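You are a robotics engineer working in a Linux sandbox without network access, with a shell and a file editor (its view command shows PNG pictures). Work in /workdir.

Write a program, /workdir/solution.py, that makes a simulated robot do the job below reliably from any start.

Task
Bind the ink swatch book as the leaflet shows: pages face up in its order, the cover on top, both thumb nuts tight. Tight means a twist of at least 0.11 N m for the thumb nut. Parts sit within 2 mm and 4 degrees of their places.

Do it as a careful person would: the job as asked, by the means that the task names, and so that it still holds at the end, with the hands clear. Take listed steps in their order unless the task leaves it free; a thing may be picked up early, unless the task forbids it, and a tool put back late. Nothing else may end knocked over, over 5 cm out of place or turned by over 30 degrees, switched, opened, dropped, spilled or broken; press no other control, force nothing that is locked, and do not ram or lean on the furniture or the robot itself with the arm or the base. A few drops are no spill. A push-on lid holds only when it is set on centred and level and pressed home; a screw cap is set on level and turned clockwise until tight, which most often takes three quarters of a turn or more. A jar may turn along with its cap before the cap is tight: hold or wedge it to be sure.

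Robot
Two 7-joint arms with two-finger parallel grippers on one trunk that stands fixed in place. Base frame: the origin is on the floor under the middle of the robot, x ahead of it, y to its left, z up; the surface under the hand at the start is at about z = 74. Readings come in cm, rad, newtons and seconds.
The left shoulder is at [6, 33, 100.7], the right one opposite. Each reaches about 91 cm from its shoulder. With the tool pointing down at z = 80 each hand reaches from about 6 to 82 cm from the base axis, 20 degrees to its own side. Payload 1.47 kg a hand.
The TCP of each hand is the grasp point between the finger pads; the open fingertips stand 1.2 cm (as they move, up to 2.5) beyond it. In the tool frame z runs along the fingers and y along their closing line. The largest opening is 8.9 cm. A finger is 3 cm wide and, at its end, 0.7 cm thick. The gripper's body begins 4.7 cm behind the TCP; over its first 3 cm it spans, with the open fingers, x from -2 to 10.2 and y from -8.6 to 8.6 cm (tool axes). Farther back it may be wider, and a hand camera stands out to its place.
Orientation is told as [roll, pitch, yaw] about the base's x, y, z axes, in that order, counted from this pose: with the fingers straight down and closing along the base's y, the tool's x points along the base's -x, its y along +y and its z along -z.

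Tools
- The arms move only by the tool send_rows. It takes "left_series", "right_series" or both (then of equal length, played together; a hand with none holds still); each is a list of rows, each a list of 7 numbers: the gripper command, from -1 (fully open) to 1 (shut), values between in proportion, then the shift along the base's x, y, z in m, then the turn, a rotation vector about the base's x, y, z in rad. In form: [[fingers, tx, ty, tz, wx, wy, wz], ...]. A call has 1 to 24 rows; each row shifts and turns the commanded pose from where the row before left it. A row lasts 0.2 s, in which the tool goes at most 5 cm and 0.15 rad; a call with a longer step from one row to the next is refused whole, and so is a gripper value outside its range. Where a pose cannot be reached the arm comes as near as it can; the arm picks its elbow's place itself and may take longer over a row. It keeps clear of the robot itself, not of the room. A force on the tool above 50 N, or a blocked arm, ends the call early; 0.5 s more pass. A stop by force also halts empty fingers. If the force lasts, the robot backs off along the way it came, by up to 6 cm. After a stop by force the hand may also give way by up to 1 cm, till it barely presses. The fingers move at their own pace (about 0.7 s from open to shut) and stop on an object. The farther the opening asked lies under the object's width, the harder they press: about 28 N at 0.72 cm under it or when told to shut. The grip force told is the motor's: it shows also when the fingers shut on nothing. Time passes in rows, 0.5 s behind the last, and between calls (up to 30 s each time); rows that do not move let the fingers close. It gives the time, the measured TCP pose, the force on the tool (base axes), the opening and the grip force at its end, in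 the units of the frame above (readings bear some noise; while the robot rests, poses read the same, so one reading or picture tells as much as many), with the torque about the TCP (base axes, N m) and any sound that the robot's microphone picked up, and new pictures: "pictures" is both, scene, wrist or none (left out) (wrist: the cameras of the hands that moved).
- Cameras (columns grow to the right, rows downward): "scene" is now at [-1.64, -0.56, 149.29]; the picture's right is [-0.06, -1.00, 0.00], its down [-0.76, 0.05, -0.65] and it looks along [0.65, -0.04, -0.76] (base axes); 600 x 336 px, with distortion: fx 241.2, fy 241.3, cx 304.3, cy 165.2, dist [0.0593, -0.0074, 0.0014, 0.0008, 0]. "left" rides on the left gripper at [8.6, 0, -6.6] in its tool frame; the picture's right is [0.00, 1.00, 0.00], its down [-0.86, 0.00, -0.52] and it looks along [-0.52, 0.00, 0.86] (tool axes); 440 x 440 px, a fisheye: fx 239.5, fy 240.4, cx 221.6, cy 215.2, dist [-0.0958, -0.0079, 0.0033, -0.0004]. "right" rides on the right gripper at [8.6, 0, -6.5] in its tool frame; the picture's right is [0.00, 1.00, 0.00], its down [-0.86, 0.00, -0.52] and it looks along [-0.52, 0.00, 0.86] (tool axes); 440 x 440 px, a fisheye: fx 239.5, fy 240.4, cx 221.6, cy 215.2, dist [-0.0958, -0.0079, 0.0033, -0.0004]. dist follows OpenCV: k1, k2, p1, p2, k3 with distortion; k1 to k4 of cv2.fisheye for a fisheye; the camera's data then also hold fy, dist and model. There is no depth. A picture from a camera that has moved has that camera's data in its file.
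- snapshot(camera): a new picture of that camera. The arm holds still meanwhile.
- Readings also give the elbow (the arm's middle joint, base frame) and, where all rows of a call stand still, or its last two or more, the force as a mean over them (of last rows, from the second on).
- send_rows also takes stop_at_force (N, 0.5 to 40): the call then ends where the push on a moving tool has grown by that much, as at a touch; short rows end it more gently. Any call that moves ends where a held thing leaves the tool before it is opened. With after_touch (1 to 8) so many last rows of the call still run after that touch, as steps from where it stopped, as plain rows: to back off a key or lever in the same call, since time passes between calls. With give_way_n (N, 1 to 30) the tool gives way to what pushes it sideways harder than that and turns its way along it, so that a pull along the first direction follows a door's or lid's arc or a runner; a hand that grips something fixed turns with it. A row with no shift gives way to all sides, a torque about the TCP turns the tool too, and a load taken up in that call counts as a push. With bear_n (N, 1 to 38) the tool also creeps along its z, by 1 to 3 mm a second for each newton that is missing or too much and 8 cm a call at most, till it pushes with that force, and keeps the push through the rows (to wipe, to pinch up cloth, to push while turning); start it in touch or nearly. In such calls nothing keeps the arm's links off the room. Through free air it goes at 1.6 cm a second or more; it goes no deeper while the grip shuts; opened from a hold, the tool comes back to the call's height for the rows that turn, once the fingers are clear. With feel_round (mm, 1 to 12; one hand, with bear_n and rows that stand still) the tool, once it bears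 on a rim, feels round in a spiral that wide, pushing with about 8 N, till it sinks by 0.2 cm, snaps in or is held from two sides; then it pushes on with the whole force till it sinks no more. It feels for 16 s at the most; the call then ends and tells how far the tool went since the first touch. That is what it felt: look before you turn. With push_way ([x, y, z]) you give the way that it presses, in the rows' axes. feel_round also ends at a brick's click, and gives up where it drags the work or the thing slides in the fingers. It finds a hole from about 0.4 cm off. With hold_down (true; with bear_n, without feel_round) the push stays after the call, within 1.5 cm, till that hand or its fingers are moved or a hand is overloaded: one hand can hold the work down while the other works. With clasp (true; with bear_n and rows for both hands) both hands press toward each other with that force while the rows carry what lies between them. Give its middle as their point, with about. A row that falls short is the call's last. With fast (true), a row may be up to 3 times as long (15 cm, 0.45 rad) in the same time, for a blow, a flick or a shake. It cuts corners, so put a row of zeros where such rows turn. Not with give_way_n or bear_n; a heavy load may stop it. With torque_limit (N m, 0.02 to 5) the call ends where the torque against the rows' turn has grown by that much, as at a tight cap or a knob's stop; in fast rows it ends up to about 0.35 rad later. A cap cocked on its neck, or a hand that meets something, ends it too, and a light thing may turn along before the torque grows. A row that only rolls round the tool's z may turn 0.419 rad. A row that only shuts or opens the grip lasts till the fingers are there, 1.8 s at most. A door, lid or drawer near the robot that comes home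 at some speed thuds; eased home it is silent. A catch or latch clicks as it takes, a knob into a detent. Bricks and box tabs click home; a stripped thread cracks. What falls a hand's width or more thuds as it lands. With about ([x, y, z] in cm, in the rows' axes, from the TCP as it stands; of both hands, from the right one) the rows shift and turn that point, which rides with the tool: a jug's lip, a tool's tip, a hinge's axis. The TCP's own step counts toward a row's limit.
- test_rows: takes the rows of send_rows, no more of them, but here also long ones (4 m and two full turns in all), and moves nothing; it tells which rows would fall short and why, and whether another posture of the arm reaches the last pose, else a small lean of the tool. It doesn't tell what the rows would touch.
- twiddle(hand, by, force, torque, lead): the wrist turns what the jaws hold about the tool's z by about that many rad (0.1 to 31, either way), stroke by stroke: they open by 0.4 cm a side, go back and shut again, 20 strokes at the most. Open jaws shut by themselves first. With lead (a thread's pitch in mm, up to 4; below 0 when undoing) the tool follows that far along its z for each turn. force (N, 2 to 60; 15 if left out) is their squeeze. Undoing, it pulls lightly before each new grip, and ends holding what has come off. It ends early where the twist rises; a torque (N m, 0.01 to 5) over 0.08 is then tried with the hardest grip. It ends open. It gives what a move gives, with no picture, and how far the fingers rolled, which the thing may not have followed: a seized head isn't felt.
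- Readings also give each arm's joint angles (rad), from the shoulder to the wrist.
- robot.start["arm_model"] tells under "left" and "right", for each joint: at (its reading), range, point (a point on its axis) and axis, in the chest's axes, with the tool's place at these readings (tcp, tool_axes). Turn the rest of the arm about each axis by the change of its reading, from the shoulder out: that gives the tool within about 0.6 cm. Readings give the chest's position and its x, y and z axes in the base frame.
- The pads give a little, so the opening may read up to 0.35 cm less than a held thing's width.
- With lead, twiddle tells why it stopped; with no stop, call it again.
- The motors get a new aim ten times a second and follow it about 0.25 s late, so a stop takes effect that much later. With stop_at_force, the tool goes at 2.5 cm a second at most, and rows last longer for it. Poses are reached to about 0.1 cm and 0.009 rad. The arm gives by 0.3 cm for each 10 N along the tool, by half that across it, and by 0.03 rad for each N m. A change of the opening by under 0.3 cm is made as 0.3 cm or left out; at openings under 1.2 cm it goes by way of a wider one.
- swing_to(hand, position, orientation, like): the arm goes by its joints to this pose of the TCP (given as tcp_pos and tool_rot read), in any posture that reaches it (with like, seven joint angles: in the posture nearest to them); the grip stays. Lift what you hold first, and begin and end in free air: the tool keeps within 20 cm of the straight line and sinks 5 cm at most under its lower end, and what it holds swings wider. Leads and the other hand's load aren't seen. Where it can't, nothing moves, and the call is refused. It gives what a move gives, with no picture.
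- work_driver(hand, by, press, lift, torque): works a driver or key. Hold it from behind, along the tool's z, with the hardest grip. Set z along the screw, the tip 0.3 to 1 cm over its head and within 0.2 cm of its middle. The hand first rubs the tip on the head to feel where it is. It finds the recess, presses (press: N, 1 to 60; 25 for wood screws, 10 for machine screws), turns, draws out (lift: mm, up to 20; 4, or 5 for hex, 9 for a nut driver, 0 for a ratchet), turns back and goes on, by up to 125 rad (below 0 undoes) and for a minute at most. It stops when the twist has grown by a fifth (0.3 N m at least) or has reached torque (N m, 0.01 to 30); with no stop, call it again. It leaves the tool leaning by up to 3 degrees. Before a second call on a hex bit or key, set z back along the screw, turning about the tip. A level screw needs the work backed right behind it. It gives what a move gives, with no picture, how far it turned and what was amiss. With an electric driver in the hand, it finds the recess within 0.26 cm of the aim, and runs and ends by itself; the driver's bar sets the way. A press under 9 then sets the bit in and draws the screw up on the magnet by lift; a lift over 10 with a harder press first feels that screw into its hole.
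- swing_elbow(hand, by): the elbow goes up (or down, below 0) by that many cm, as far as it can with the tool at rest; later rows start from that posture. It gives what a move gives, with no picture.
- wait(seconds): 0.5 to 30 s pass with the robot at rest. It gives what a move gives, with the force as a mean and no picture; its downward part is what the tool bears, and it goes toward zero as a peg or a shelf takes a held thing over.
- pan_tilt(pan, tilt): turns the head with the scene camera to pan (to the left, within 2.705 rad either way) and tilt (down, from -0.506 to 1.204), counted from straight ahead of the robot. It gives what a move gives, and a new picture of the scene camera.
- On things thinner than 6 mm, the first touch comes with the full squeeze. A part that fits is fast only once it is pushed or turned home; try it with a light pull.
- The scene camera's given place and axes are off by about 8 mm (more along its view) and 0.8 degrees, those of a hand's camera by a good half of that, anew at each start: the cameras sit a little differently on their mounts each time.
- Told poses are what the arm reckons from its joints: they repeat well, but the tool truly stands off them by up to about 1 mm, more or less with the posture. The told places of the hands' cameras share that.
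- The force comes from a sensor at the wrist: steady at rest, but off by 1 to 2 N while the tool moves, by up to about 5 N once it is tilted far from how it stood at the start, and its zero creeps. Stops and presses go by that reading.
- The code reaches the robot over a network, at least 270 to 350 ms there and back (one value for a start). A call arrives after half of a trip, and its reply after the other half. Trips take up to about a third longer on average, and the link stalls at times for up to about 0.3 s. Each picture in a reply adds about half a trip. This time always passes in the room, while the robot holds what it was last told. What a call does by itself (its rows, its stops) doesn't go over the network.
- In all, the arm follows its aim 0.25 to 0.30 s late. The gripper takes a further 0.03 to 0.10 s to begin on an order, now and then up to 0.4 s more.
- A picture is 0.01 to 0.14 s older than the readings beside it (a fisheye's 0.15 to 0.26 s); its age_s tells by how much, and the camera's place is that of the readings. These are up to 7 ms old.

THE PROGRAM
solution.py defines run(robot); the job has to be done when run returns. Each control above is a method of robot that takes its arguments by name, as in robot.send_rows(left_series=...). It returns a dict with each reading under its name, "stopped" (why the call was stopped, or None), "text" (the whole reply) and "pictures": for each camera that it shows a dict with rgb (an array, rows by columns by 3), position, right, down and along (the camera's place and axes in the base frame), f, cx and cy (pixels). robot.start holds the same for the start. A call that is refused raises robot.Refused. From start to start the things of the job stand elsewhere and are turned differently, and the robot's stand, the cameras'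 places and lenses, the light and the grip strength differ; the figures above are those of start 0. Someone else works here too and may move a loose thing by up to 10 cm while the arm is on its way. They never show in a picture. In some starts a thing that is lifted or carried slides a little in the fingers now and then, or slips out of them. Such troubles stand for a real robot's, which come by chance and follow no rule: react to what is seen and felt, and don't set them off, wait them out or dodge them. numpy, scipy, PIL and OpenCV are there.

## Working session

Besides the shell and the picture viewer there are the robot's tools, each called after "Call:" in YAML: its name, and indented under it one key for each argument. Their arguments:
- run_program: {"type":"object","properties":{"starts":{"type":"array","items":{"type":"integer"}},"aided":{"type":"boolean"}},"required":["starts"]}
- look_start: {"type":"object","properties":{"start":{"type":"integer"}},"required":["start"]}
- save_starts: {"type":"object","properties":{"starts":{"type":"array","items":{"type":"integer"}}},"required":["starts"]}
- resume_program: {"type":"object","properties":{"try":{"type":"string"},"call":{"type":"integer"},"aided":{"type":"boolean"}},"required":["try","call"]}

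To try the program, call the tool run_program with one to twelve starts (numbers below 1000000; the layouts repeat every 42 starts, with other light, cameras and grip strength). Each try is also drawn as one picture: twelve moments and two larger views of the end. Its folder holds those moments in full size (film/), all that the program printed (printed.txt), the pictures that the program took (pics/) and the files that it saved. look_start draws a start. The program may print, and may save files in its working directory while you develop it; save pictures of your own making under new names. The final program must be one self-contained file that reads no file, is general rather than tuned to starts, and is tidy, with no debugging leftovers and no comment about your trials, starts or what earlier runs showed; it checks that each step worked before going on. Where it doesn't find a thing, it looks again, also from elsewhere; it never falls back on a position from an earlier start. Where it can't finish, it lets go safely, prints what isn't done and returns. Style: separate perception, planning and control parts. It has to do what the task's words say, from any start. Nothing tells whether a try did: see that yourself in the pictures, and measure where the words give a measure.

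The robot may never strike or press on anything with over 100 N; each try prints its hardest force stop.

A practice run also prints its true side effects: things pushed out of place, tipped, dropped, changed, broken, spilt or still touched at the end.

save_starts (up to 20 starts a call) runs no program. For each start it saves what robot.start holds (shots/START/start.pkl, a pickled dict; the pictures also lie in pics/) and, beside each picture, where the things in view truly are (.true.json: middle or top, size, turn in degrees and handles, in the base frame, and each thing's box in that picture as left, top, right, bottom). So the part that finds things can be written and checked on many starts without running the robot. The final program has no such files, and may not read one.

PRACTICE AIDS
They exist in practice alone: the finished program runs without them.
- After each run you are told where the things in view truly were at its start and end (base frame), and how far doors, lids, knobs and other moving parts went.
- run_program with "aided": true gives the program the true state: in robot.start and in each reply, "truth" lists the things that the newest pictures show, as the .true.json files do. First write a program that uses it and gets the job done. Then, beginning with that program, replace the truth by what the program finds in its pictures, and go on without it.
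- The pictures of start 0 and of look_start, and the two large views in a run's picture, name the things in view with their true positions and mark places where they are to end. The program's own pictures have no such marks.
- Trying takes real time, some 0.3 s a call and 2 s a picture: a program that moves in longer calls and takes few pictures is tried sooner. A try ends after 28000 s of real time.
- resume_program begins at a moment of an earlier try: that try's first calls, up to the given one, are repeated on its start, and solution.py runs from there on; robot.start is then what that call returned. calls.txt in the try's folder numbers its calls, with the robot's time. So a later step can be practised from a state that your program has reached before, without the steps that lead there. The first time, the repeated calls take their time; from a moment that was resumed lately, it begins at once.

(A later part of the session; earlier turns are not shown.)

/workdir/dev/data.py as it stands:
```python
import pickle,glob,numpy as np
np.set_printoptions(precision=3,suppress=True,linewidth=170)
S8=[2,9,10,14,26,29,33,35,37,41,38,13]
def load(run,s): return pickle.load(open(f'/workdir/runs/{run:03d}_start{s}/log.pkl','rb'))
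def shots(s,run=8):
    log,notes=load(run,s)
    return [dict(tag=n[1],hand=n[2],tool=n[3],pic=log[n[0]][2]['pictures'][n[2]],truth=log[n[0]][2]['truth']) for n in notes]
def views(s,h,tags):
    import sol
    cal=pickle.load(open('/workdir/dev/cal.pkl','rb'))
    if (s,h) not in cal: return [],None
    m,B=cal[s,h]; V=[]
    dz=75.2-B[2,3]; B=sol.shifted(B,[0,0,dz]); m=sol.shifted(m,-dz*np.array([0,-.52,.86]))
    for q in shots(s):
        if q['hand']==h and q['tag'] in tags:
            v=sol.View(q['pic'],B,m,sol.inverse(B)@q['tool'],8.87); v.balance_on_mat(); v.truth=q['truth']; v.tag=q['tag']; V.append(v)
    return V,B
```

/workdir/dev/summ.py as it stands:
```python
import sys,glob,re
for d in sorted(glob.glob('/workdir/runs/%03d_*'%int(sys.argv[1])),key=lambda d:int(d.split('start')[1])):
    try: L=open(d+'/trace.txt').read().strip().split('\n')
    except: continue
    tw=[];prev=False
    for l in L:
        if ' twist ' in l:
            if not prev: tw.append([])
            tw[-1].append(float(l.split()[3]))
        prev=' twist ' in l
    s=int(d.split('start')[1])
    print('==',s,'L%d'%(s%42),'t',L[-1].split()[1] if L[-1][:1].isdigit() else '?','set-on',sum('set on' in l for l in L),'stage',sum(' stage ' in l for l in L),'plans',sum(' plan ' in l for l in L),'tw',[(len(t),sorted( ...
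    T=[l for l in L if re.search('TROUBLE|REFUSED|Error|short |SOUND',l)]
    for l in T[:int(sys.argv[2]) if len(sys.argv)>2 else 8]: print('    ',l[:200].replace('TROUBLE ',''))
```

Call:
run_program:
  starts: [103,104,105,106,107,108,109,111,112,114,115,116]
  aided: true

```text
start 103: the program ran to its end; ended at 762 s after 373 calls; force stops 0; side effects: none; picture: runs/017_start103/film.png
truly, at the start (base frame, cm): green swatch page middle [67.1, -17.5, 75.8], turned -90.0 degrees; gold swatch page middle [51.9, -17.5, 75.8], turned -90.0 degrees; red swatch page middle [67.7, 18.5, 75.8], turned -90.0 degrees; blue swatch page middle [60.0, -17.5, 75.8], turned -90.0 degrees; swatch book cover middle [60.3, 18.5, 75.8], turned -90.0 degrees; thumb nut middle [55.7, 6.0, 75.4], turned -60.0 degrees; thumb nut middle [45.9, 7.7, 74.5], turned -98.0 degrees; binding board middle [61.5, 0.5, 74.8], turned -90.0 degrees; binding plate middle [63.4, 0.5, 76.1], turned -90.0 degrees
truly, at the end (base frame, cm): green swatch page middle [63.6, 0.6, 75.3], turned -90.0 degrees; gold swatch page middle [63.9, 0.6, 75.5], turned -90.0 degrees; red swatch page middle [64.1, 0.5, 75.8], turned -90.0 degrees; blue swatch page middle [64.4, 0.5, 76.0], turned -90.0 degrees; swatch book cover middle [64.8, 0.5, 76.2], turned -90.0 degrees; thumb nut middle [64.9, -4.1, 76.9], turned -129.0 degrees; thumb nut middle [65.0, 5.1, 76.9], turned -147.0 degrees

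start 104: the program ran to its end; ended at 707 s after 345 calls; force stops 0; side effects: none; picture: runs/017_start104/film.png
truly, at the start (base frame, cm): green swatch page middle [67.1, -17.5, 75.8], turned -90.0 degrees; gold swatch page middle [51.9, -17.5, 75.8], turned -90.0 degrees; red swatch page middle [67.7, 18.5, 75.8], turned -90.0 degrees; blue swatch page middle [60.0, -17.5, 75.8], turned -90.0 degrees; swatch book cover middle [60.3, 18.5, 75.8], turned -90.0 degrees; thumb nut middle [50.1, -0.5, 75.4], turned 8.0 degrees; thumb nut middle [51.6, 10.5, 75.4], turned -30.0 degrees; binding board middle [61.5, 0.5, 74.8], turned -90.0 degrees; binding plate middle [63.4, 0.5, 76.1], turned -90.0 degrees
truly, at the end (base frame, cm): green swatch page middle [63.5, 0.6, 75.3], turned -91.0 degrees; gold swatch page middle [63.8, 0.6, 75.5], turned -90.0 degrees; red swatch page middle [64.1, 0.5, 75.8], turned -91.0 degrees; blue swatch page middle [64.4, 0.5, 76.0], turned -91.0 degrees; swatch book cover middle [64.8, 0.5, 76.3], turned -91.0 degrees; thumb nut middle [64.9, -4.1, 76.9], turned -56.0 degrees; thumb nut middle [65.0, 5.1, 76.9], turned -48.0 degrees

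start 105: the program ran to its end; ended at 720 s after 359 calls; force stops 0; side effects: none; picture: runs/017_start105/film.png
truly, at the start (base frame, cm): green swatch page middle [67.1, -7.5, 75.8], turned -90.0 degrees; gold swatch page middle [51.9, -7.5, 75.8], turned -90.0 degrees; red swatch page middle [67.7, 28.5, 75.8], turned -90.0 degrees; blue swatch page middle [60.0, -7.5, 75.8], turned -90.0 degrees; swatch book cover middle [60.3, 28.5, 75.8], turned -90.0 degrees; thumb nut middle [54.6, 30.8, 75.4], turned 124.0 degrees; thumb nut middle [54.0, 11.5, 75.4], turned 85.0 degrees; binding board middle [61.5, 10.5, 74.8], turned -90.0 degrees; binding plate middle [63.5, 10.5, 76.1], turned -90.0 degrees
truly, at the end (base frame, cm): green swatch page middle [63.6, 10.4, 75.3], turned -90.0 degrees; gold swatch page middle [63.9, 10.4, 75.5], turned -90.0 degrees; red swatch page middle [64.2, 10.4, 75.8], turned -90.0 degrees; blue swatch page middle [64.5, 10.4, 76.0], turned -90.0 degrees; swatch book cover middle [64.7, 10.4, 76.3], turned -90.0 degrees; thumb nut middle [65.0, 15.0, 76.9], turned 46.0 degrees; thumb nut middle [65.0, 5.8, 76.9], turned 24.0 degrees; binding board middle [61.5, 10.5, 74.8], turned -90.0 degrees; binding plate middle [63.4, 10.5, 76.1], turned -90.0 degrees

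start 106: the program ran to its end; ended at 762 s after 412 calls; force stops 0; side effects: none; picture: runs/017_start106/film.png
truly, at the start (base frame, cm): green swatch page middle [67.1, -17.5, 75.8], turned -90.0 degrees; gold swatch page middle [51.9, -17.5, 75.8], turned -90.0 degrees; red swatch page middle [67.7, 18.5, 75.8], turned -90.0 degrees; blue swatch page middle [60.0, -17.5, 75.8], turned -90.0 degrees; swatch book cover middle [60.3, 18.5, 75.8], turned -90.0 degrees; thumb nut middle [74.0, 24.8, 75.4], turned -23.0 degrees; thumb nut middle [56.4, -3.8, 75.4], turned -87.0 degrees; binding board middle [61.5, 0.5, 74.8], turned -90.0 degrees; binding plate middle [63.5, 0.5, 76.1], turned -90.0 degrees
truly, at the end (base frame, cm): green swatch page middle [63.6, 0.5, 75.3], turned -91.0 degrees; gold swatch page middle [63.9, 0.5, 75.5], turned -91.0 degrees; red swatch page middle [64.2, 0.5, 75.8], turned -91.0 degrees; blue swatch page middle [64.5, 0.5, 76.0], turned -91.0 degrees; swatch book cover middle [64.8, 0.5, 76.3], turned -91.0 degrees; thumb nut middle [65.1, 5.1, 76.9], turned -94.0 degrees; thumb nut middle [65.0, -4.1, 76.9], turned -135.0 degrees

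start 107: the program ran to its end; ended at 879 s after 420 calls; force stops 0; side effects: none; picture: runs/017_start107/film.png
truly, at the start (base frame, cm): green swatch page middle [72.1, -22.5, 75.8], turned -90.0 degrees; gold swatch page middle [56.9, -22.5, 75.8], turned -90.0 degrees; red swatch page middle [72.7, 13.5, 75.8], turned -90.0 degrees; blue swatch page middle [65.0, -22.5, 75.8], turned -90.0 degrees; swatch book cover middle [65.3, 13.5, 75.8], turned -90.0 degrees; thumb nut middle [55.9, -4.1, 75.4], turned -149.0 degrees; thumb nut middle [59.9, -10.5, 75.4], turned -8.0 degrees; binding board middle [66.5, -4.5, 74.8], turned -90.0 degrees; binding plate middle [68.5, -4.5, 76.1], turned -90.0 degrees
truly, at the end (base frame, cm): green swatch page middle [68.6, -4.5, 75.3], turned -90.0 degrees; gold swatch page middle [68.9, -4.5, 75.5], turned -90.0 degrees; red swatch page middle [69.2, -4.5, 75.8], turned -91.0 degrees; blue swatch page middle [69.5, -4.5, 76.0], turned -91.0 degrees; swatch book cover middle [69.8, -4.5, 76.2], turned -90.0 degrees; thumb nut middle [70.0, 0.1, 76.9], turned 161.0 degrees; thumb nut middle [69.9, -9.1, 76.9], turned -55.0 degrees

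start 108: the program ran to its end; ended at 702 s after 356 calls; force stops 0; side effects: none; picture: runs/017_start108/film.png
truly, at the start (base frame, cm): green swatch page middle [67.1, -22.5, 75.8], turned -90.0 degrees; gold swatch page middle [51.9, -22.5, 75.8], turned -90.0 degrees; red swatch page middle [67.7, 13.5, 75.8], turned -90.0 degrees; blue swatch page middle [60.0, -22.5, 75.8], turned -90.0 degrees; swatch book cover middle [60.3, 13.5, 75.8], turned -90.0 degrees; thumb nut middle [51.3, 3.7, 75.4], turned -24.0 degrees; thumb nut middle [47.6, 10.7, 75.4], turned 73.0 degrees
truly, at the end (base frame, cm): green swatch page middle [63.6, -4.5, 75.3], turned -91.0 degrees; gold swatch page middle [63.9, -4.5, 75.5], turned -91.0 degrees; red swatch page middle [64.2, -4.5, 75.8], turned -91.0 degrees; blue swatch page middle [64.5, -4.5, 76.0], turned -91.0 degrees; swatch book cover middle [64.8, -4.5, 76.3], turned -91.0 degrees; thumb nut middle [64.9, -9.1, 76.9], turned -94.0 degrees; thumb nut middle [65.0, 0.1, 76.9], turned 11.0 degrees; binding board middle [61.5, -4.5, 74.8], turned -90.0 degrees; binding plate middle [63.4, -4.5, 76.1], turned -91.0 degrees

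start 109: the program ran to its end; ended at 1225 s after 566 calls; force stops 0; side effects: none; picture: runs/017_start109/film.png
truly, at the start (base frame, cm): green swatch page middle [72.1, -22.5, 75.8], turned -90.0 degrees; gold swatch page middle [56.9, -22.5, 75.8], turned -90.0 degrees; red swatch page middle [72.7, 13.5, 75.8], turned -90.0 degrees; blue swatch page middle [65.0, -22.5, 75.8], turned -90.0 degrees; swatch book cover middle [65.3, 13.5, 75.8], turned -90.0 degrees; thumb nut middle [55.4, -9.4, 75.4], turned -121.0 degrees; thumb nut middle [64.1, 24.4, 74.5], turned 102.0 degrees
truly, at the end (base frame, cm): green swatch page middle [58.0, -5.4, 75.3], turned -81.0 degrees; gold swatch page middle [58.3, -5.3, 75.6], turned -81.0 degrees; red swatch page middle [58.5, -5.3, 75.8], turned -81.0 degrees; blue swatch page middle [58.8, -5.3, 76.0], turned -81.0 degrees; swatch book cover middle [59.2, -5.3, 76.3], turned -81.0 degrees; thumb nut middle [60.9, -1.7, 76.0], turned -81.0 degrees; thumb nut middle [58.6, -0.7, 77.4], turned 63.0 degrees; binding plate middle [57.8, -5.5, 76.1], turned -81.0 degrees
Stopped, as the nut has moved. Not done: the left nut is not tight; the right nut is not tight.

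start 111: the program ran to its end; ended at 884 s after 412 calls; force stops 0; side effects: none; picture: runs/017_start111/film.png
truly, at the start (base frame, cm): green swatch page middle [72.1, -22.5, 75.8], turned -90.0 degrees; gold swatch page middle [56.9, -22.5, 75.8], turned -90.0 degrees; red swatch page middle [72.7, 13.5, 75.8], turned -90.0 degrees; blue swatch page middle [65.0, -22.5, 75.8], turned -90.0 degrees; swatch book cover middle [65.3, 13.5, 75.8], turned -90.0 degrees; thumb nut middle [55.8, -0.8, 75.4], turned -113.0 degrees; thumb nut middle [53.7, 13.4, 75.4], turned -60.0 degrees
truly, at the end (base frame, cm): green swatch page middle [68.6, -4.5, 75.3], turned -90.0 degrees; gold swatch page middle [68.9, -4.6, 75.5], turned -91.0 degrees; red swatch page middle [69.2, -4.6, 75.8], turned -91.0 degrees; blue swatch page middle [69.5, -4.6, 76.0], turned -91.0 degrees; swatch book cover middle [69.8, -4.6, 76.2], turned -90.0 degrees; thumb nut middle [70.0, -9.2, 76.9], turned 174.0 degrees; thumb nut middle [70.0, 0.0, 76.9], turned -51.0 degrees

start 112: the program ran to its end; ended at 722 s after 368 calls; force stops 0; side effects: none; picture: runs/017_start112/film.png
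truly, at the start (base frame, cm): green swatch page middle [67.1, -17.5, 75.8], turned -90.0 degrees; gold swatch page middle [51.9, -17.5, 75.8], turned -90.0 degrees; red swatch page middle [67.7, 18.5, 75.8], turned -90.0 degrees; blue swatch page middle [60.0, -17.5, 75.8], turned -90.0 degrees; swatch book cover middle [60.3, 18.5, 75.8], turned -90.0 degrees; thumb nut middle [53.8, -5.0, 75.4], turned 22.0 degrees; thumb nut middle [49.2, 19.3, 75.4], turned -133.0 degrees; binding board middle [61.5, 0.5, 74.8], turned -90.0 degrees; binding plate middle [63.5, 0.5, 76.1], turned -90.0 degrees
truly, at the end (base frame, cm): green swatch page middle [63.6, 0.5, 75.3], turned -91.0 degrees; gold swatch page middle [63.9, 0.4, 75.5], turned -91.0 degrees; red swatch page middle [64.2, 0.4, 75.8], turned -91.0 degrees; blue swatch page middle [64.5, 0.5, 76.0], turned -90.0 degrees; swatch book cover middle [64.8, 0.4, 76.3], turned -90.0 degrees; thumb nut middle [64.9, -4.1, 76.9], turned -51.0 degrees; thumb nut middle [65.0, 5.1, 76.9], turned 157.0 degrees

start 114: the program ran to its end; ended at 702 s after 375 calls; force stops 0; side effects: none; picture: runs/017_start114/film.png
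truly, at the start (base frame, cm): green swatch page middle [67.1, -7.5, 75.8], turned -90.0 degrees; gold swatch page middle [51.9, -7.5, 75.8], turned -90.0 degrees; red swatch page middle [67.7, 28.5, 75.8], turned -90.0 degrees; blue swatch page middle [60.0, -7.5, 75.8], turned -90.0 degrees; swatch book cover middle [60.3, 28.5, 75.8], turned -90.0 degrees; thumb nut middle [49.8, 34.6, 75.4], turned 77.0 degrees; thumb nut middle [56.9, 3.6, 75.4], turned 86.0 degrees; binding board middle [61.5, 10.5, 74.8], turned -90.0 degrees; binding plate middle [63.4, 10.5, 76.1], turned -90.0 degrees
truly, at the end (base frame, cm): green swatch page middle [63.5, 10.5, 75.3], turned -91.0 degrees; gold swatch page middle [63.9, 10.5, 75.5], turned -91.0 degrees; red swatch page middle [64.2, 10.5, 75.8], turned -90.0 degrees; blue swatch page middle [64.5, 10.4, 76.0], turned -91.0 degrees; swatch book cover middle [64.8, 10.4, 76.2], turned -90.0 degrees; thumb nut middle [65.0, 15.0, 76.9], turned 4.0 degrees; thumb nut middle [64.9, 5.8, 76.9], turned 79.0 degrees; binding board middle [61.5, 10.5, 74.8], turned -90.0 degrees; binding plate middle [63.4, 10.5, 76.1], turned -91.0 degrees

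start 115: the program ran to its end; ended at 733 s after 374 calls; force stops 0; side effects: none; picture: runs/017_start115/film.png
truly, at the start (base frame, cm): green swatch page middle [72.1, -17.5, 75.8], turned -90.0 degrees; gold swatch page middle [56.9, -17.5, 75.8], turned -90.0 degrees; red swatch page middle [72.7, 18.5, 75.8], turned -90.0 degrees; blue swatch page middle [65.0, -17.5, 75.8], turned -90.0 degrees; swatch book cover middle [65.3, 18.5, 75.8], turned -90.0 degrees; thumb nut middle [58.0, -1.6, 75.4], turned 134.0 degrees; thumb nut middle [54.7, 17.1, 75.4], turned 99.0 degrees
truly, at the end (base frame, cm): green swatch page middle [68.6, 0.5, 75.3], turned -90.0 degrees; gold swatch page middle [68.9, 0.6, 75.5], turned -91.0 degrees; red swatch page middle [69.2, 0.6, 75.8], turned -91.0 degrees; blue swatch page middle [69.5, 0.6, 76.0], turned -91.0 degrees; swatch book cover middle [69.8, 0.6, 76.2], turned -91.0 degrees; thumb nut middle [69.9, -4.1, 76.9], turned 63.0 degrees; thumb nut middle [70.0, 5.1, 76.9], turned 124.0 degrees

start 116: the program ran to its end; ended at 863 s after 423 calls; force stops 1, the hardest at 50 N; side effects: none; picture: runs/017_start116/film.png
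truly, at the start (base frame, cm): green swatch page middle [72.1, -12.5, 75.8], turned -90.0 degrees; gold swatch page middle [56.9, -12.5, 75.8], turned -90.0 degrees; red swatch page middle [72.7, 23.5, 75.8], turned -90.0 degrees; blue swatch page middle [65.0, -12.5, 75.8], turned -90.0 degrees; swatch book cover middle [65.3, 23.5, 75.8], turned -90.0 degrees; thumb nut middle [53.8, 18.6, 75.4], turned -172.0 degrees; thumb nut middle [50.5, 9.5, 74.5], turned 128.0 degrees; binding board middle [66.5, 5.5, 74.8], turned -90.0 degrees; binding plate middle [68.5, 5.5, 76.1], turned -90.0 degrees
truly, at the end (base frame, cm): green swatch page middle [68.6, 5.5, 75.3], turned -91.0 degrees; gold swatch page middle [68.9, 5.4, 75.5], turned -91.0 degrees; red swatch page middle [69.2, 5.4, 75.8], turned -91.0 degrees; blue swatch page middle [69.5, 5.4, 76.0], turned -91.0 degrees; swatch book cover middle [69.8, 5.4, 76.2], turned -91.0 degrees; thumb nut middle [70.1, 10.1, 76.9], turned 120.0 degrees; thumb nut middle [70.0, 0.9, 76.9], turned 126.0 degrees
```

```bash
cd /workdir/dev; python3 summ.py 17 12; python3 t9.py 17 | sed 's/np.float64//g' | cut -c1-90
```

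```text
== 103 L19 t 756 set-on 2 stage 1 plans 5 tw [(5, [0.22, 0.23]), (17, [0.21, 0.25])] 
== 104 L20 t 701 set-on 2 stage 0 plans 5 tw [(7, [0.21, 0.21]), (6, [0.23, 0.23])] 
== 105 L21 t 714 set-on 2 stage 0 plans 5 tw [(5, [0.25, 0.25]), (16, [0.21, 0.22])] 
== 106 L22 t 756 set-on 2 stage 0 plans 6 tw [(28, [0.19, 0.22]), (28, [0.18, 0.24])] 
     161 301 a part has slipped from the fingers
== 107 L23 t 873 set-on 2 stage 0 plans 5 tw [(6, [0.23, 0.23]), (24, [0.19, 0.21])] 
== 108 L24 t 694 set-on 2 stage 0 plans 5 tw [(9, [0.21, 0.21]), (9, [0.21, 0.23])] 
== 109 L25 t 1215 set-on 8 stage 4 plans 5 tw [] Stopped, as the nut has moved. Not done: the left nut is not tight; the right nut is not tight.
     201 375 the nut has slipped
     218 411 a nut is not where it was seen
     230 436 the fingers met something on the way down
     278 532 the nut does not go onto the post
     304 593 short right [0.816 0.013] [-0.489  1.246  0.937  1.522  0.377  0.946 -2.04 ] [-8.374  1.757  3.331] []
     304 593 the right hand did not arrive
     327 652 a nut is not where it was seen
     363 736 a nut is not where it was seen
     378 774 the nut has moved
     396 820 a nut is not where it was seen
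     412 856 a nut is not where it was seen
     447 937 a nut is not where it was seen
== 111 L27 t 878 set-on 2 stage 0 plans 5 tw [(8, [0.24, 0.26]), (6, [0.22, 0.24])] 
== 112 L28 t 716 set-on 2 stage 0 plans 5 tw [(18, [0.24, 0.24]), (10, [0.21, 0.22])] 
== 114 L30 t 696 set-on 2 stage 0 plans 5 tw [(22, [0.22, 0.23]), (16, [0.22, 0.23])] 
== 115 L31 t 727 set-on 3 stage 0 plans 5 tw [(6, [0.21, 0.22]), (28, [0.19, 0.2])] 
== 116 L32 t 857 set-on 2 stage 0 plans 5 tw [(17, [0.22, 0.24]), (11, [0.22, 0.28])] 
103 l stops [(2172.0), (2173.0)] final 2197.0 max 0.23 grip 28 n 5 [-18, -14, -9, -4, 0]
103 l stops [(2173.0)] final 2205.0 max 0.25 grip 28 n 17 [-28, -23, -18, -13, -8, -4, -2,
104 l stops [(2162.0)] final 2195.0 max 0.21 grip 27 n 7 [-29, -24, -19, -14, -9, -5, 0]
104 r stops [(2173.0)] final 2199.0 max 0.23 grip 29 n 6 [-23, -18, -14, -9, -4, 0]
105 l stops [(2166.0), (2172.0)] final 2199.0 max 0.25 grip 28 n 5 [-20, -14, -9, -4, 0]
105 l stops [(2155.0), (2174.0)] final 2205.0 max 0.22 grip 28 n 16 [-27, -21, -16, -10, -
106 l stops [(2162.0), (2165.0)] final 2193.0 max 0.22 grip 25 n 28 [-25, -20, -15, -10, -
106 r stops [(2170.0), (2177.0)] final 2197.0 max 0.24 grip 24 n 28 [-15, -15, -15, -15, -
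107 r stops [(2166.0)] final 2195.0 max 0.23 grip 25 n 6 [-23, -17, -11, -6, -1, 0]
107 r stops [(2171.0)] final 2201.0 max 0.21 grip 26 n 24 [-24, -20, -15, -11, -6, -3, -3,
108 l stops [(2162.0), (2169.0)] final 2201.0 max 0.21 grip 28 n 9 [-28, -22, -22, -22, -1
108 l stops [(2161.0), (2172.0)] final 2204.0 max 0.23 grip 28 n 9 [-26, -21, -16, -16, -1Traceback (most recent call last):
  File "/workdir/dev/t9.py", line 18, in <module>
    print(s,h[0],'stops',[A.get(k) for k in st],'final',tot[-1],'max %.2f grip %.0f n %d'%(max(t[1] for t in tw),tw[0][2],len(tw)),[int(A.get(k,0)-tot[-1]) for k,_,_ in tw])
                                                                                           ~~~^^^^^^^^^^^^^^^^^^
ValueError: max() iterable argument is empty
```

```bash
cd /workdir/dev; ls; wc -l src/*; cat build.sh; cat /workdir/runs/017_start109/trace.txt | sed -n 150,330p | cut -c1-220
```

```text
base.py
build.sh
cal.pkl
cam.py
collect.py
data.py
ed.py
fit0.py
fit1.py
mkexp.py
mont.py
old
rec.py
show.py
sol.py
src
summ.py
t1.py
t10.py
t2.py
t3.py
t4.py
t5.py
t7.py
t8.py
t9.py
tnut.py
tplan.py
x0.npy
  185 src/a_head.py
  330 src/b_see.py
  107 src/c_nut.py
  293 src/d_plan.py
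  146 src/e_arm.py
  553 src/f_job.py
 1614 total
#!/bin/bash
# build.sh: sol.py (dev, with recorder) ; build.sh dev -> solution.py with recorder ; build.sh final -> clean solution.py
cd /workdir/dev; cat src/[a-z]_*.py rec.py > sol.py
[ "$1" = dev ] && cp sol.py ../solution.py
[ "$1" = final ] && cat src/[a-z]_*.py | grep -v '# dev$' > ../solution.py
exit 0
```

```bash
cd /workdir/dev; cat src/f_job.py
```

```text
# =============================================================================
# The job
# =============================================================================

ATTEMPTS = 16
# How far under a thing's width the fingers are sent.
SHEET_SQUEEZE, TIP_SQUEEZE, NUT_SQUEEZE, SPIN_SQUEEZE = 0.45, 0.34, 0.75, 0.5
LEAST_TWIST, AMPLE_TWIST = 0.125, 0.205  # N m, both with a margin over the 0.11 that counts as tight


class Bench:
    """Both arms and what they know of the table."""

    def __init__(self, robot):
        self.robot = robot
        self.arms = {name: Arm(robot, name) for name in ("left", "right")}
        self.at_work = set(self.arms)
        self.layout = Layout()
        self.order = None

    @property
    def reaches(self):
        return {name: arm.reach for name, arm in self.arms.items()}

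    def use(self, hand):
        """One arm, with the other out of its way."""
        for other in self.at_work - {hand}:
            self.arms[other].park(self.layout)
        self.at_work = {hand}
        return self.arms[hand]

    def hands_near(self, place):
        return sorted(self.arms, key=lambda hand: np.linalg.norm(self.arms[hand].reach.shoulder - place))

    def look_from(self, arm, place, wrist, lean=0.0):
        """A picture with the tool as near a place as may be; a wrist angle above 0 turns the camera inward."""
        place = np.asarray(place, float)
        arm.travel(pose_of(place, tool_axes(arm.reach.yaw_for(place, -arm.side * wrist), lean)), self.layout)
        return arm.look()

    def recover(self, trouble):
        """Frees the hands after a step has failed."""
        trace("TROUBLE", trouble)  # dev
        for arm in (self.arms[hand] for hand in self.at_work):
            if arm.grip < arm.opening - 0.15:
                self.let_down(arm)
            arm.follow([shifted(arm.target, 4 * Z)], pace=1)
            if isinstance(trouble, Stuck):
                arm.unwind()
            arm.set_fingers(FULL_OPENING)

    def let_down(self, arm):
        """Lowers what a hand holds till it rests on something, and lets go."""
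        arm.lower(shifted(arm.target, -max(0.0, self.layout.headroom(arm.target, arm.opening) - 0.1) * Z), 4)
        arm.set_fingers(arm.opening + 1)

    def set_aside(self, arm, load):
        """Puts what a hand holds down on the mat, to be taken afresh."""
        arm.travel(plan_setting_aside(arm.target, load, arm.reach, self.layout), self.layout)
        self.let_down(arm)

    def persist(self, step, *arguments):
        """Repeats a step till it gives a result."""
        reason = "it would not go"
        self.layout.mishaps = 0
        for _ in range(ATTEMPTS):
            try:
                result = step(*arguments)
                if result:
                    return result
            except Trouble as trouble:
                reason = trouble
                self.layout.mishaps += 1
                with suppress(Trouble):
                    self.recover(trouble)
        raise Trouble(reason)

    def withdraw(self):
        for arm in self.arms.values():
            arm.park(self.layout)
            arm.set_fingers(FULL_OPENING)
        return True

    # ---- Getting to know the table

    def get_bearings(self):
        for arm in self.arms.values():
            arm.swing_home()
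        self.find_board()
        for hand in self.arms:
            self.persist(self.calibrate_camera, hand)
            self.order = self.order or self.persist(self.read_order)
            self.survey([hand])
            self.persist(self.feel_height, hand)

    def find_board(self):
        """Finds the binding frame from high above, from one place after another."""
        for (x, y), arm in product(((48, 24), (58, 14), (42, 12), (58, 36)), self.arms.values()):
            arm.move(inverse(arm.board) @ pose_of((x, y * arm.side, 100), tool_axes(0.4 * arm.side)))
            frame = find_frame([arm.look()], (30, 45), 1.5)
            if frame is not None:
                board = arm.board @ levelled(frame, 0.0)
                for each in self.arms.values():
                    each.board = board
                return
        raise Trouble("the binding board is not in sight")

    def calibrate_camera(self, hand):
        arm = self.use(hand)
        stances = ((2.3, 0), (1.2, -0.35), (1.2, 0.5), (0, 0), (-1.2, 0.3), (-2.0, 0))
        arm.mount, board = calibrate([self.look_from(arm, (0, 0, 8), wrist, lean) for wrist, lean in stances])
        arm.board = arm.board @ board
        trace("calibrated", hand, arm.board[:3, 3], yaw_of(arm.board), arm.mount[:3, 3])  # dev
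        return True

    def feel_height(self, hand):
        """Corrects the heights that a camera tells by a light touch on the mat."""
        arm = self.use(hand)
        arm.set_fingers(2.0)
        touches = (pinch(spot, tool_axes(arm.reach.yaw_for(spot, -1.2 * arm.side)), arm.opening)
                   for spot in self.layout.free_spots(Rect(0, 6.0, 6.0), -4 * X))
        touch = next((pose for pose in touches if arm.reach.slack(pose) > 1), None)
        if touch is None:
            raise Trouble("there is no bare mat to touch")
        arm.travel(touch, self.layout)
        if arm.lower(shifted(touch, 0.7 * Z), 4, pace=0.5) or not arm.lower(shifted(touch, -0.8 * Z), 3, pace=0.07):
            raise Trouble("the mat is not at the height that the pictures tell")
        error = pose_of((arm.tool[2, 3] - touch[2, 3]) * Z)
        camera = inverse(arm.board) @ camera_pose(self.robot.snapshot(camera=hand)["pictures"][hand])
        arm.board, arm.mount = arm.board @ error, inverse(camera) @ error @ camera @ arm.mount
        trace("felt", hand, error[2, 3], arm.board[2, 3], arm.read("ft_force"))  # dev
        arm.rise(3)
        arm.set_fingers(FULL_OPENING)
        return True

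    def overviews(self, hand):
        arm = self.use(hand)
        arm.set_fingers(FULL_OPENING)
        return [self.look_from(arm, (x, y * arm.side, 15), wrist, 0.25)
                for x, y, wrist in ((0, 5, 0.6), (2, 20, 0.8), (-10, 20, 1.2), (-14, 4, 0.6))]

    def survey(self, hands):
        """Notes the loose sheets and nuts on these hands' sides of the table."""
        for hand in hands:
            views, layout = self.overviews(hand), self.layout
            side = self.arms[hand].side
            for sheet in (sheet for sheet in PAGES + [COVER] if sheet not in layout.bound):
                pose = find_sheet(views, sheet, (BOARD.x, 15 * side, RISER_Z), (26, 26), layout.drawings())
                if pose is not None and (pose[1, 3] * side > -3 or sheet not in layout.sheets):
                    self.note_sheet(sheet, pose)
            seen = [place for place in spot_nuts(views, layout.not_nuts()) if place[1] * side > -3]
            layout.nuts = seen + [place for place in layout.nuts if place[1] * side < 0
                                  and all(np.linalg.norm(place - other) > 2 for other in seen)]
            trace("survey", hand, {s.name: p[:3, 3] for s, p in layout.sheets.items()}, layout.nuts)  # dev

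    def note_sheet(self, sheet, pose):
        pose = self.layout.sheets[sheet] = settled_sheet(pose)
        if abs(pose[2, 3] - RISER_Z - SHEET_THICKNESS) < 0.5 and outside(FRAME, pose[:3, 3]) > 3:
            self.layout.risers.setdefault(sheet, levelled(pose, RISER_Z))
        return pose

    def read_order(self):
        """The pages from the bottom up, as the leaflet shows them."""
        for (y, lean), hand in product(((0, -0.6), (-10, -0.6), (-18, -0.5), (6, -0.4)), self.arms):
            reading = read_leaflet(self.look_from(self.use(hand), (-4, y, 19), 2.4, lean))
            if reading:
                order, self.layout.leaflet = reading
                return order
        raise Trouble("the leaflet cannot be read")


class SheetWork:
    """Puts one sheet onto the posts."""

    def __init__(self, bench, sheet):
        self.bench, self.layout, self.sheet = bench, bench.layout, sheet
        self.width = sheet.outline.depth
        self.place = self.layout.place_of(sheet)

    def attempt(self):
        """Brings the sheet one move nearer to its place; tells whether it is there."""
        pose = self.locate()
        if not self.threaded(pose):
            hand, hold, goal = plan_sheet_move(self.sheet, pose, self.bench.reaches, self.layout.without(self.sheet))
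            trace("plan", self.sheet.name, hand, pose[:3, 3], hold[:3, 3], hold[:3, 2], goal[:3, 3])  # dev
            arm = self.bench.use(hand)
            hold = self.pick(arm, pose, hold)
            pose = self.lay(arm, hold, goal)
        if self.threaded(pose) and not self.seated(pose):
            self.press_down()
        elif self.threaded(pose):
            del self.layout.sheets[self.sheet]
            self.layout.bound.append(self.sheet)
        return self.sheet in self.layout.bound

    def threaded(self, pose):
        holes = carry(pose, holes_of(self.sheet))
        misses = (holes - list(POSTS.values()))[:, :2]
        return np.linalg.norm(misses, axis=1).max() < 0.22 and holes[:, 2].max() < POST_TIP_Z - 0.1

    def seated(self, pose):
        return np.all(carry(pose, holes_of(self.sheet))[:, 2] < self.place[2, 3] + 0.45)

    def sighting(self, view, guess):
        """The sheet's pose as a close picture shows it against the binding frame, or None."""
        pose = track_sheet([view], self.sheet, guess)
        if pose is None or outside(FRAME, pose[:3, 3]) > 0:
            return pose
        error = sighting_error(view, [(pose, grown(self.sheet.outline, 0.2))])
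        trace("sighting", (inverse(error) @ pose)[:3, 3], difference(inverse(error) @ pose, guess), error[:3, 3])  # dev
        return inverse(error) @ pose

    def locate(self):
        """The sheet's pose from close by; if it has gone from where it was, the table is searched."""
        if self.sheet not in self.layout.sheets or self.layout.mishaps == 2:
            self.bench.survey(self.bench.arms)
        last = self.layout.sheets.pop(self.sheet, None)
        if last is not None:
            arm = self.bench.use(self.bench.hands_near(last[:3, 3])[0])
            arm.set_fingers(FULL_OPENING)
            view = self.bench.look_from(arm, (*last[:2, 3], 10), 1.2)
            for height in (min(last[2, 3], 1.0), MAT_Z, 1.6):
                pose = find_sheet([view], self.sheet, (*last[:2, 3], height), (13, 13), self.layout.drawings())
                pose = pose if pose is None else self.sighting(view, pose)
                if pose is not None:
                    return self.note(pose)
        raise Trouble(f"the {self.sheet.name} sheet is not in sight")

    def note(self, pose):
        noted = self.bench.note_sheet(self.sheet, pose)
        return pose if self.threaded(pose) else noted

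    def pick(self, arm, pose, hold):
        """Takes the sheet by its long edges; gives the tool's pose in the sheet's axes."""
        arm.travel(pose @ hold, self.layout)
        arm.set_fingers(self.width + SHEET_PLAY)
        arm.move(shifted(pose @ hold, 2 * Z))
        latest = self.sighting(arm.look(), pose)
        if latest is None or np.any(gap(latest, pose) > (0.7, 0.2)):
            raise Trouble(f"the {self.sheet.name} sheet has moved")
        pose = self.note(latest)
        tool = pose @ hold
        arm.move(shifted(tool, 1.3 * Z))
        touched = arm.lower(tool, 7)
        if touched and arm.tool[2, 3] > tool[2, 3] + 0.2:
            raise Trouble("the fingers met something on the way down")
        if not touched and self.layout.without(self.sheet).headroom(tool, self.width) < 0.1:
            self.pinch_up(arm)
        else:
            arm.take(self.width, SHEET_SQUEEZE)
        return inverse(pose) @ arm.tool

    def pinch_up(self, arm):
        """Feels for the surface under a flat sheet and closes in gently, lest the fingertips ride up on it."""
        arm.lower(shifted(arm.target, -0.7 * Z), 3, pace=0.07)
        arm.follow([shifted(arm.target, (tip_depth(self.width) - tip_depth(arm.opening) - 0.1) * Z)])
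        for play in (TIP_SQUEEZE, 0):
            arm.set_fingers(self.width + play)
        arm.take(self.width, TIP_SQUEEZE)

    def held(self, arm, hold):
        """The pose of the sheet in the fingers."""
        pose = self.sighting(arm.look(), arm.tool @ inverse(hold)) if arm.holds(self.width) else None
        if pose is None:
            raise Trouble(f"the {self.sheet.name} sheet has slipped")
        return pose

    def lay(self, arm, hold, goal):
        """Carries the sheet to a pose, lets go and gives the pose that it is then seen in."""
        del self.layout.sheets[self.sheet]
        try:
            arm.rise(1.5, pace=0.8)
            hold = self.line_up(arm, hold, goal)
        except Trouble as trouble:
            if arm.holds(self.width) and not isinstance(trouble, Stuck):
                self.bench.set_aside(arm, self.sheet.outline)
            raise
        else:
            down = goal @ hold
            arm.lower(shifted(down, max(0.0, 0.1 - self.layout.headroom(down, self.width)) * Z), 6)
        finally:
            self.layout.sheets[self.sheet] = levelled(arm.tool @ inverse(hold), RISER_Z)
        arm.set_fingers(self.width + SHEET_PLAY)
        arm.rise(3, pace=1)
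        arm.set_fingers(FULL_OPENING)
        pose = self.sighting(arm.look(), goal)
        if pose is None:
            raise Trouble(f"the {self.sheet.name} sheet is not where it was laid")
        return self.note(pose)

    def line_up(self, arm, hold, goal):
        """Brings the sheet over a pose and, at the posts, onto their tips; gives the hold as it then is."""
        over = levelled(goal, POST_TIP_Z + 0.6)
        arm.travel(over @ hold, self.layout)
        arm.move(shifted(over @ hold, 0.5 * Z))
        for _ in range(8):
            hold, former = inverse(flattened(self.held(arm, hold))) @ arm.tool, hold
            if tilt_of(hold @ pose_of(axes=TOOL_DOWN)) > 0.55 or arm.reach.slack(over @ hold) < -0.4:
                break
            arm.move(over @ hold, pace=0.5)
            if np.any(gap(hold, former) > (0.5, 0.1)):
                continue
            if not self.threaded(goal):
                return hold
            arm.lower(levelled(goal, POST_TIP_Z - 0.5) @ hold, 4, pace=0.12)
            if self.threaded(self.held(arm, hold)):
                return hold
            arm.move(over @ hold, pace=0.5)
        raise Trouble(f"the {self.sheet.name} sheet does not go onto the posts")

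    def press_down(self):
        """Pushes a sheet that hangs on the posts down between them."""
        arm = self.bench.use(self.bench.hands_near(POST_X * X)[0])
        spot = np.array([POST_X, 0, self.place[2, 3]])
        push = pinch(spot, tool_axes(arm.reach.yaw_for(spot, 0), min(0.6, turning_lean(POST_X * X, arm.reach))), 2.0)
        arm.travel(push, self.layout)
        arm.set_fingers(2.0)
        arm.lower(shifted(push, -0.3 * Z), 4, pace=0.15)
        arm.rise(3)


class NutWork:
    """Puts a thumb nut onto one post and tightens it."""

    def __init__(self, bench, name):
        self.bench, self.layout, self.name = bench, bench.layout, name
        self.post = POSTS[name]
        self.seat = len(self.layout.bound) * SHEET_THICKNESS + NUT_FOOT
        self.height = THREAD_TOP_Z + NUT_FOOT  # of the nut's middle
        self.hand = min(bench.hands_near(self.post), key=lambda hand: turning_lean(self.post, bench.reaches[hand]))
        self.layout.nuts.sort(key=lambda place: -place[1] * self.post[1])

    def attempt(self):
        """Brings a nut one step nearer to being tight on the post; tells whether it is."""
        if self.name not in self.layout.capped:
            self.fetch()
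        return self.name in self.layout.capped and self.screw_down()

    def locate(self):
        """The pose of a loose nut from close by; it is no longer listed in the layout."""
        if not self.layout.nuts:
            self.bench.survey(self.bench.arms)
        if not self.layout.nuts:
            raise Trouble("no loose nut is in sight")
        place = self.layout.nuts.pop(0)
        arm = self.bench.use(self.bench.hands_near(place)[0])
        arm.set_fingers(FULL_OPENING)
        views = []
        for _ in range(7):
            view = self.bench.look_from(arm, (*place[:2], 4.6), (-1.6, 0.2, 2.0)[len(views)])
            spots = [spot for spot in spot_nuts([view], self.layout.not_nuts()) if np.linalg.norm(spot - place) < 13
                     and all(np.linalg.norm(spot - other) > 2 for other in self.layout.nuts)]
            if not spots:
                break
            spot = min(spots, key=lambda spot: np.linalg.norm(spot - place))
            place, views = (place, views + [view]) if np.linalg.norm(spot - place) < 2.5 else (spot, [])
            if len(views) == 3:
                pose = measure_nut(views, place)
                if pose is not None:
                    trace("nut", pose[:3, 3], pose[:3, 2])  # dev
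                    return settled_nut(pose, self.layout)
                place, views = spot, []
        raise Trouble("a nut is not where it was seen")

    def fetch(self):
        """Sets a nut on the post, or else stands it upright where it can be taken there."""
        nut, reaches = self.locate(), self.bench.reaches
        for name, post in POSTS.items():
            if np.linalg.norm((nut[:3, 3] - post)[:2]) < 0.4 and nut[2, 2] > 0.999:
                return self.layout.capped.append(name)
        hands = self.bench.hands_near(nut[:3, 3])
        for hand in (hands[0], self.hand):
            grasp = plan_nut_to_post(nut, self.post, reaches[hand], self.layout)
            if grasp:
                _, lean, tool = grasp
                return self.carry(self.bench.use(hand), nut, tool, self.set_on_post, lean)
        for hand in hands:
            righting = plan_righting(nut, reaches[hand], self.layout)
            if righting:
                _, tool, lean = righting
                goal = plan_staging(nut, tool, lean, hand, reaches, self.layout)
                trace("stage", hand, tool[:3, 2], reaches[hand].wrist(tool), carry(inverse(tool), nut[:3, 3]), lean, goal[:3, 3])  # dev
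                return self.carry(self.bench.use(hand), nut, tool, self.set_on_mat, goal)
        raise Trouble("a nut lies where the fingers cannot take it")

    def carry(self, arm, nut, tool, put, *how):
        """Takes the nut and puts it somewhere; unless that is the post, notes where it is left."""
        try:
            put(arm, self.pick(arm, nut, tool), *how)
        except Trouble as trouble:
            if arm.holds(2 * NUT_RADIUS) and not isinstance(trouble, Stuck):
                self.bench.set_aside(arm, NUT_OUTLINE)
            raise
        finally:
            if self.name not in self.layout.capped:
                self.layout.nuts.insert(0, carry(arm.tool, 2 * Z) * [1, 1, 0])

    def pick(self, arm, nut, tool):
        """Takes and lifts the nut; gives its middle in tool axes."""
        arm.travel(tool, self.layout)
        arm.set_fingers(NUT_OPENING)
        arm.move(shifted(tool, 2.2 * Z))
        seen = track_nut(arm.look(), nut, (1, 1, abs(nut[2, 2]) < 0.99))
        if seen is None or np.linalg.norm((seen - nut[:3, 3])[:2]) > 0.6:
            raise Trouble("the nut has moved")
        if arm.lower(tool, 4) and arm.tool[2, 3] > tool[2, 3] + 0.3:
            raise Trouble("the fingers met something on the way down")
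        arm.take(2 * NUT_RADIUS, NUT_SQUEEZE)
        held = carry(inverse(arm.tool), nut[:3, 3]) * [1, 0, 1]
        arm.rise(2, pace=0.8)
        return held

    def set_on_mat(self, arm, _, goal):
        arm.travel(goal, self.layout)
        arm.move(shifted(goal, 1.2 * Z), pace=1.5)
        arm.lower(goal, 4, pace=0.15)
        arm.set_fingers(NUT_OPENING)
        arm.rise(3, pace=1)
        arm.travel(arm.reach.tool_at(arm.reach.coordinates(arm.target) * [1, 1, 1, 0, 0, 1]), self.layout)
        if arm.wrist_folded:
            arm.unwind()

    def set_on_post(self, arm, held, lean):
        """Lowers the held nut onto the post's tip and gives it its first turn."""
        yaws = stroke_yaws(self.post, lean, arm.reach)
        yaws = yaws[max(0, len(yaws) // 2 - 12):][:25]

        def holding(height, yaw, aside=0.0):
            axes = tool_axes(yaw, lean)
            return pose_of(self.post + height * Z + aside - axes @ held, axes)

        over, self.height = POST_TIP_Z + NUT_FOOT + 0.35, THREAD_TOP_Z + NUT_FOOT
        arm.travel(holding(over, yaws[0]), self.layout)
        for aside in (0, 0, 0, *0.1 * circle(4)):
            arm.move(holding(over + 0.3, yaws[0]), pace=0.5)
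            aside = aside - self.offset_in_fingers(arm, held)
            arm.move(holding(over, yaws[0], aside))
            arm.lower(holding(self.height - 0.5, yaws[0], aside), 3, pace=0.08)
            height = carry(arm.tool, held)[2]
            trace("set on", aside, carry(arm.tool, held), arm.read("ft_force"))  # dev
            if abs(height - self.height) < 0.18:
                break
        else:
            raise Trouble("the nut does not go onto the post")
        arm.follow([holding(height - self.lead(yaws[0] - yaw), yaw) for yaw in yaws[1:]])
        arm.set_fingers(NUT_OPENING)
        self.layout.capped.append(self.name)
        self.hand = arm.name if lean == 0 else self.hand

    def offset_in_fingers(self, arm, held):
        """How far the held nut is from where the arm has it; a picture tells that best across its line of sight."""
        view, expected = arm.look(), carry(arm.tool, held)
        seen = track_nut(view, pose_of(expected), (1, 1, 0))
        if seen is None or np.linalg.norm(seen - expected) > 0.22 or not arm.holds(2 * NUT_RADIUS):
            raise Trouble("the nut has slipped")
        seen = carry(inverse(sighting_error(view, self.layout.book())), seen)
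        axes = arm.tool[:3, :3]
        return axes @ ((seen - expected) @ axes * [0.3, 0.9, 0])

    @staticmethod
    def lead(angle):
        return angle * THREAD_PITCH / (2 * np.pi)

    def screw_down(self):
        """Runs the nut down the post stroke by stroke and tightens it; tells whether it is tight on the cover."""
        arm = self.bench.use(self.hand)
        lean = turning_lean(self.post, arm.reach)
        yaws = stroke_yaws(self.post, lean, arm.reach)
        quick = dict(spin=0.41) if lean == 0 else {}
        every = 4 if lean == 0 else 1

        def stroke():
            return [nut_hold(self.post + (self.height - self.lead(yaws[0] - yaw)) * Z, yaw, lean, bite=0.2)
                    for yaw in yaws]

        arm.travel(stroke()[0], self.layout)
        self.height = np.clip(self.seen_height(arm), self.seat, self.height)
        arm.set_fingers(NUT_OPENING)
        if arm.lower(stroke()[0], 4):
            raise Trouble("the fingers met something on the way down")
        for _ in range(int(1.2 / self.lead(yaws[0] - yaws[-1]))):
            arm.take(2 * NUT_RADIUS, SPIN_SQUEEZE)
            stiff = arm.follow(stroke()[every::every], torque_limit=0.09, **quick)
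            turned = self.wind_back(arm, stroke(), every, **quick)
            self.height = max(self.seat, self.height - self.lead(turned))
            arm.move(stroke()[0])
            if stiff or self.height == self.seat:
                if self.tighten(arm, stroke()):
                    arm.set_fingers(NUT_OPENING)
                    arm.rise(2.5, pace=0.8)
                    return self.seen_height(arm) < self.seat + 0.3
                self.wind_back(arm, stroke(), every, **quick)
        raise Trouble("the nut does not come tight")

    @staticmethod
    def reached(arm, stroke):
        """The number of the pose in a stroke that the hand has come to."""
        return int(np.argmin([gap(pose, arm.target)[1] for pose in stroke]))

    def wind_back(self, arm, stroke, every, **options):
        """Opens the fingers and turns them back to the start of a stroke; gives the angle."""
        arm.set_fingers(NUT_OPENING)
        last = self.reached(arm, stroke)
        arm.move(stroke[last])
        arm.move(*stroke[last::-every], stroke[0], **options)
        return last * gap(stroke[0], stroke[1])[1]

    def tighten(self, arm, stroke):
        """Turns the nut with the hardest grip, in the end step by step; tells whether it bore enough twist."""
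        arm.rest()
        zero = arm.twist
        arm.take(2 * NUT_RADIUS, 2 * NUT_RADIUS)
        if not arm.follow(stroke[1:-10], torque_limit=0.11):
            return False
        twists = [0.0, 0.0]
        for pose in stroke[self.reached(arm, stroke) + 1:][:28]:
            arm.follow([pose])
            twists = sorted(twists + [arm.twist - zero])[-2:]
            trace("twist", arm.twist - zero, arm.read("gripper_force"))  # dev
            if min(twists) > AMPLE_TWIST:
                break
        return min(twists) > LEAST_TWIST

    def seen_height(self, arm):
        """How high the nut on the post is in a picture from where the hand is."""
        arm.set_fingers(FULL_OPENING)
        seen = track_nut(arm.look(), pose_of(self.post + self.height * Z), (0, 0, 1))
        if seen is None:
            self.layout.capped.remove(self.name)
            self.layout.nuts.insert(0, self.post)
            raise Trouble("the nut is not on its post")
        return seen[2]


def run(robot):
    bench = Bench(robot)
    undone = [f"the {sheet.name} sheet is not on the posts" for sheet in PAGES + [COVER]]
    undone += [f"the {name} nut is not tight" for name in POSTS]
    try:
        bench.get_bearings()
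        for sheet in bench.order + [COVER]:
            bench.persist(SheetWork(bench, sheet).attempt)
            undone.remove(f"the {sheet.name} sheet is not on the posts")
        checkpoint(bench)  # dev
        for name in POSTS:
            bench.persist(NutWork(bench, name).attempt)
            undone.remove(f"the {name} nut is not tight")
    except Trouble as trouble:
        print(f"Stopped, as {trouble}. Not done: {'; '.join(undone)}.")
    with suppress(Trouble):
        bench.persist(bench.withdraw)
```

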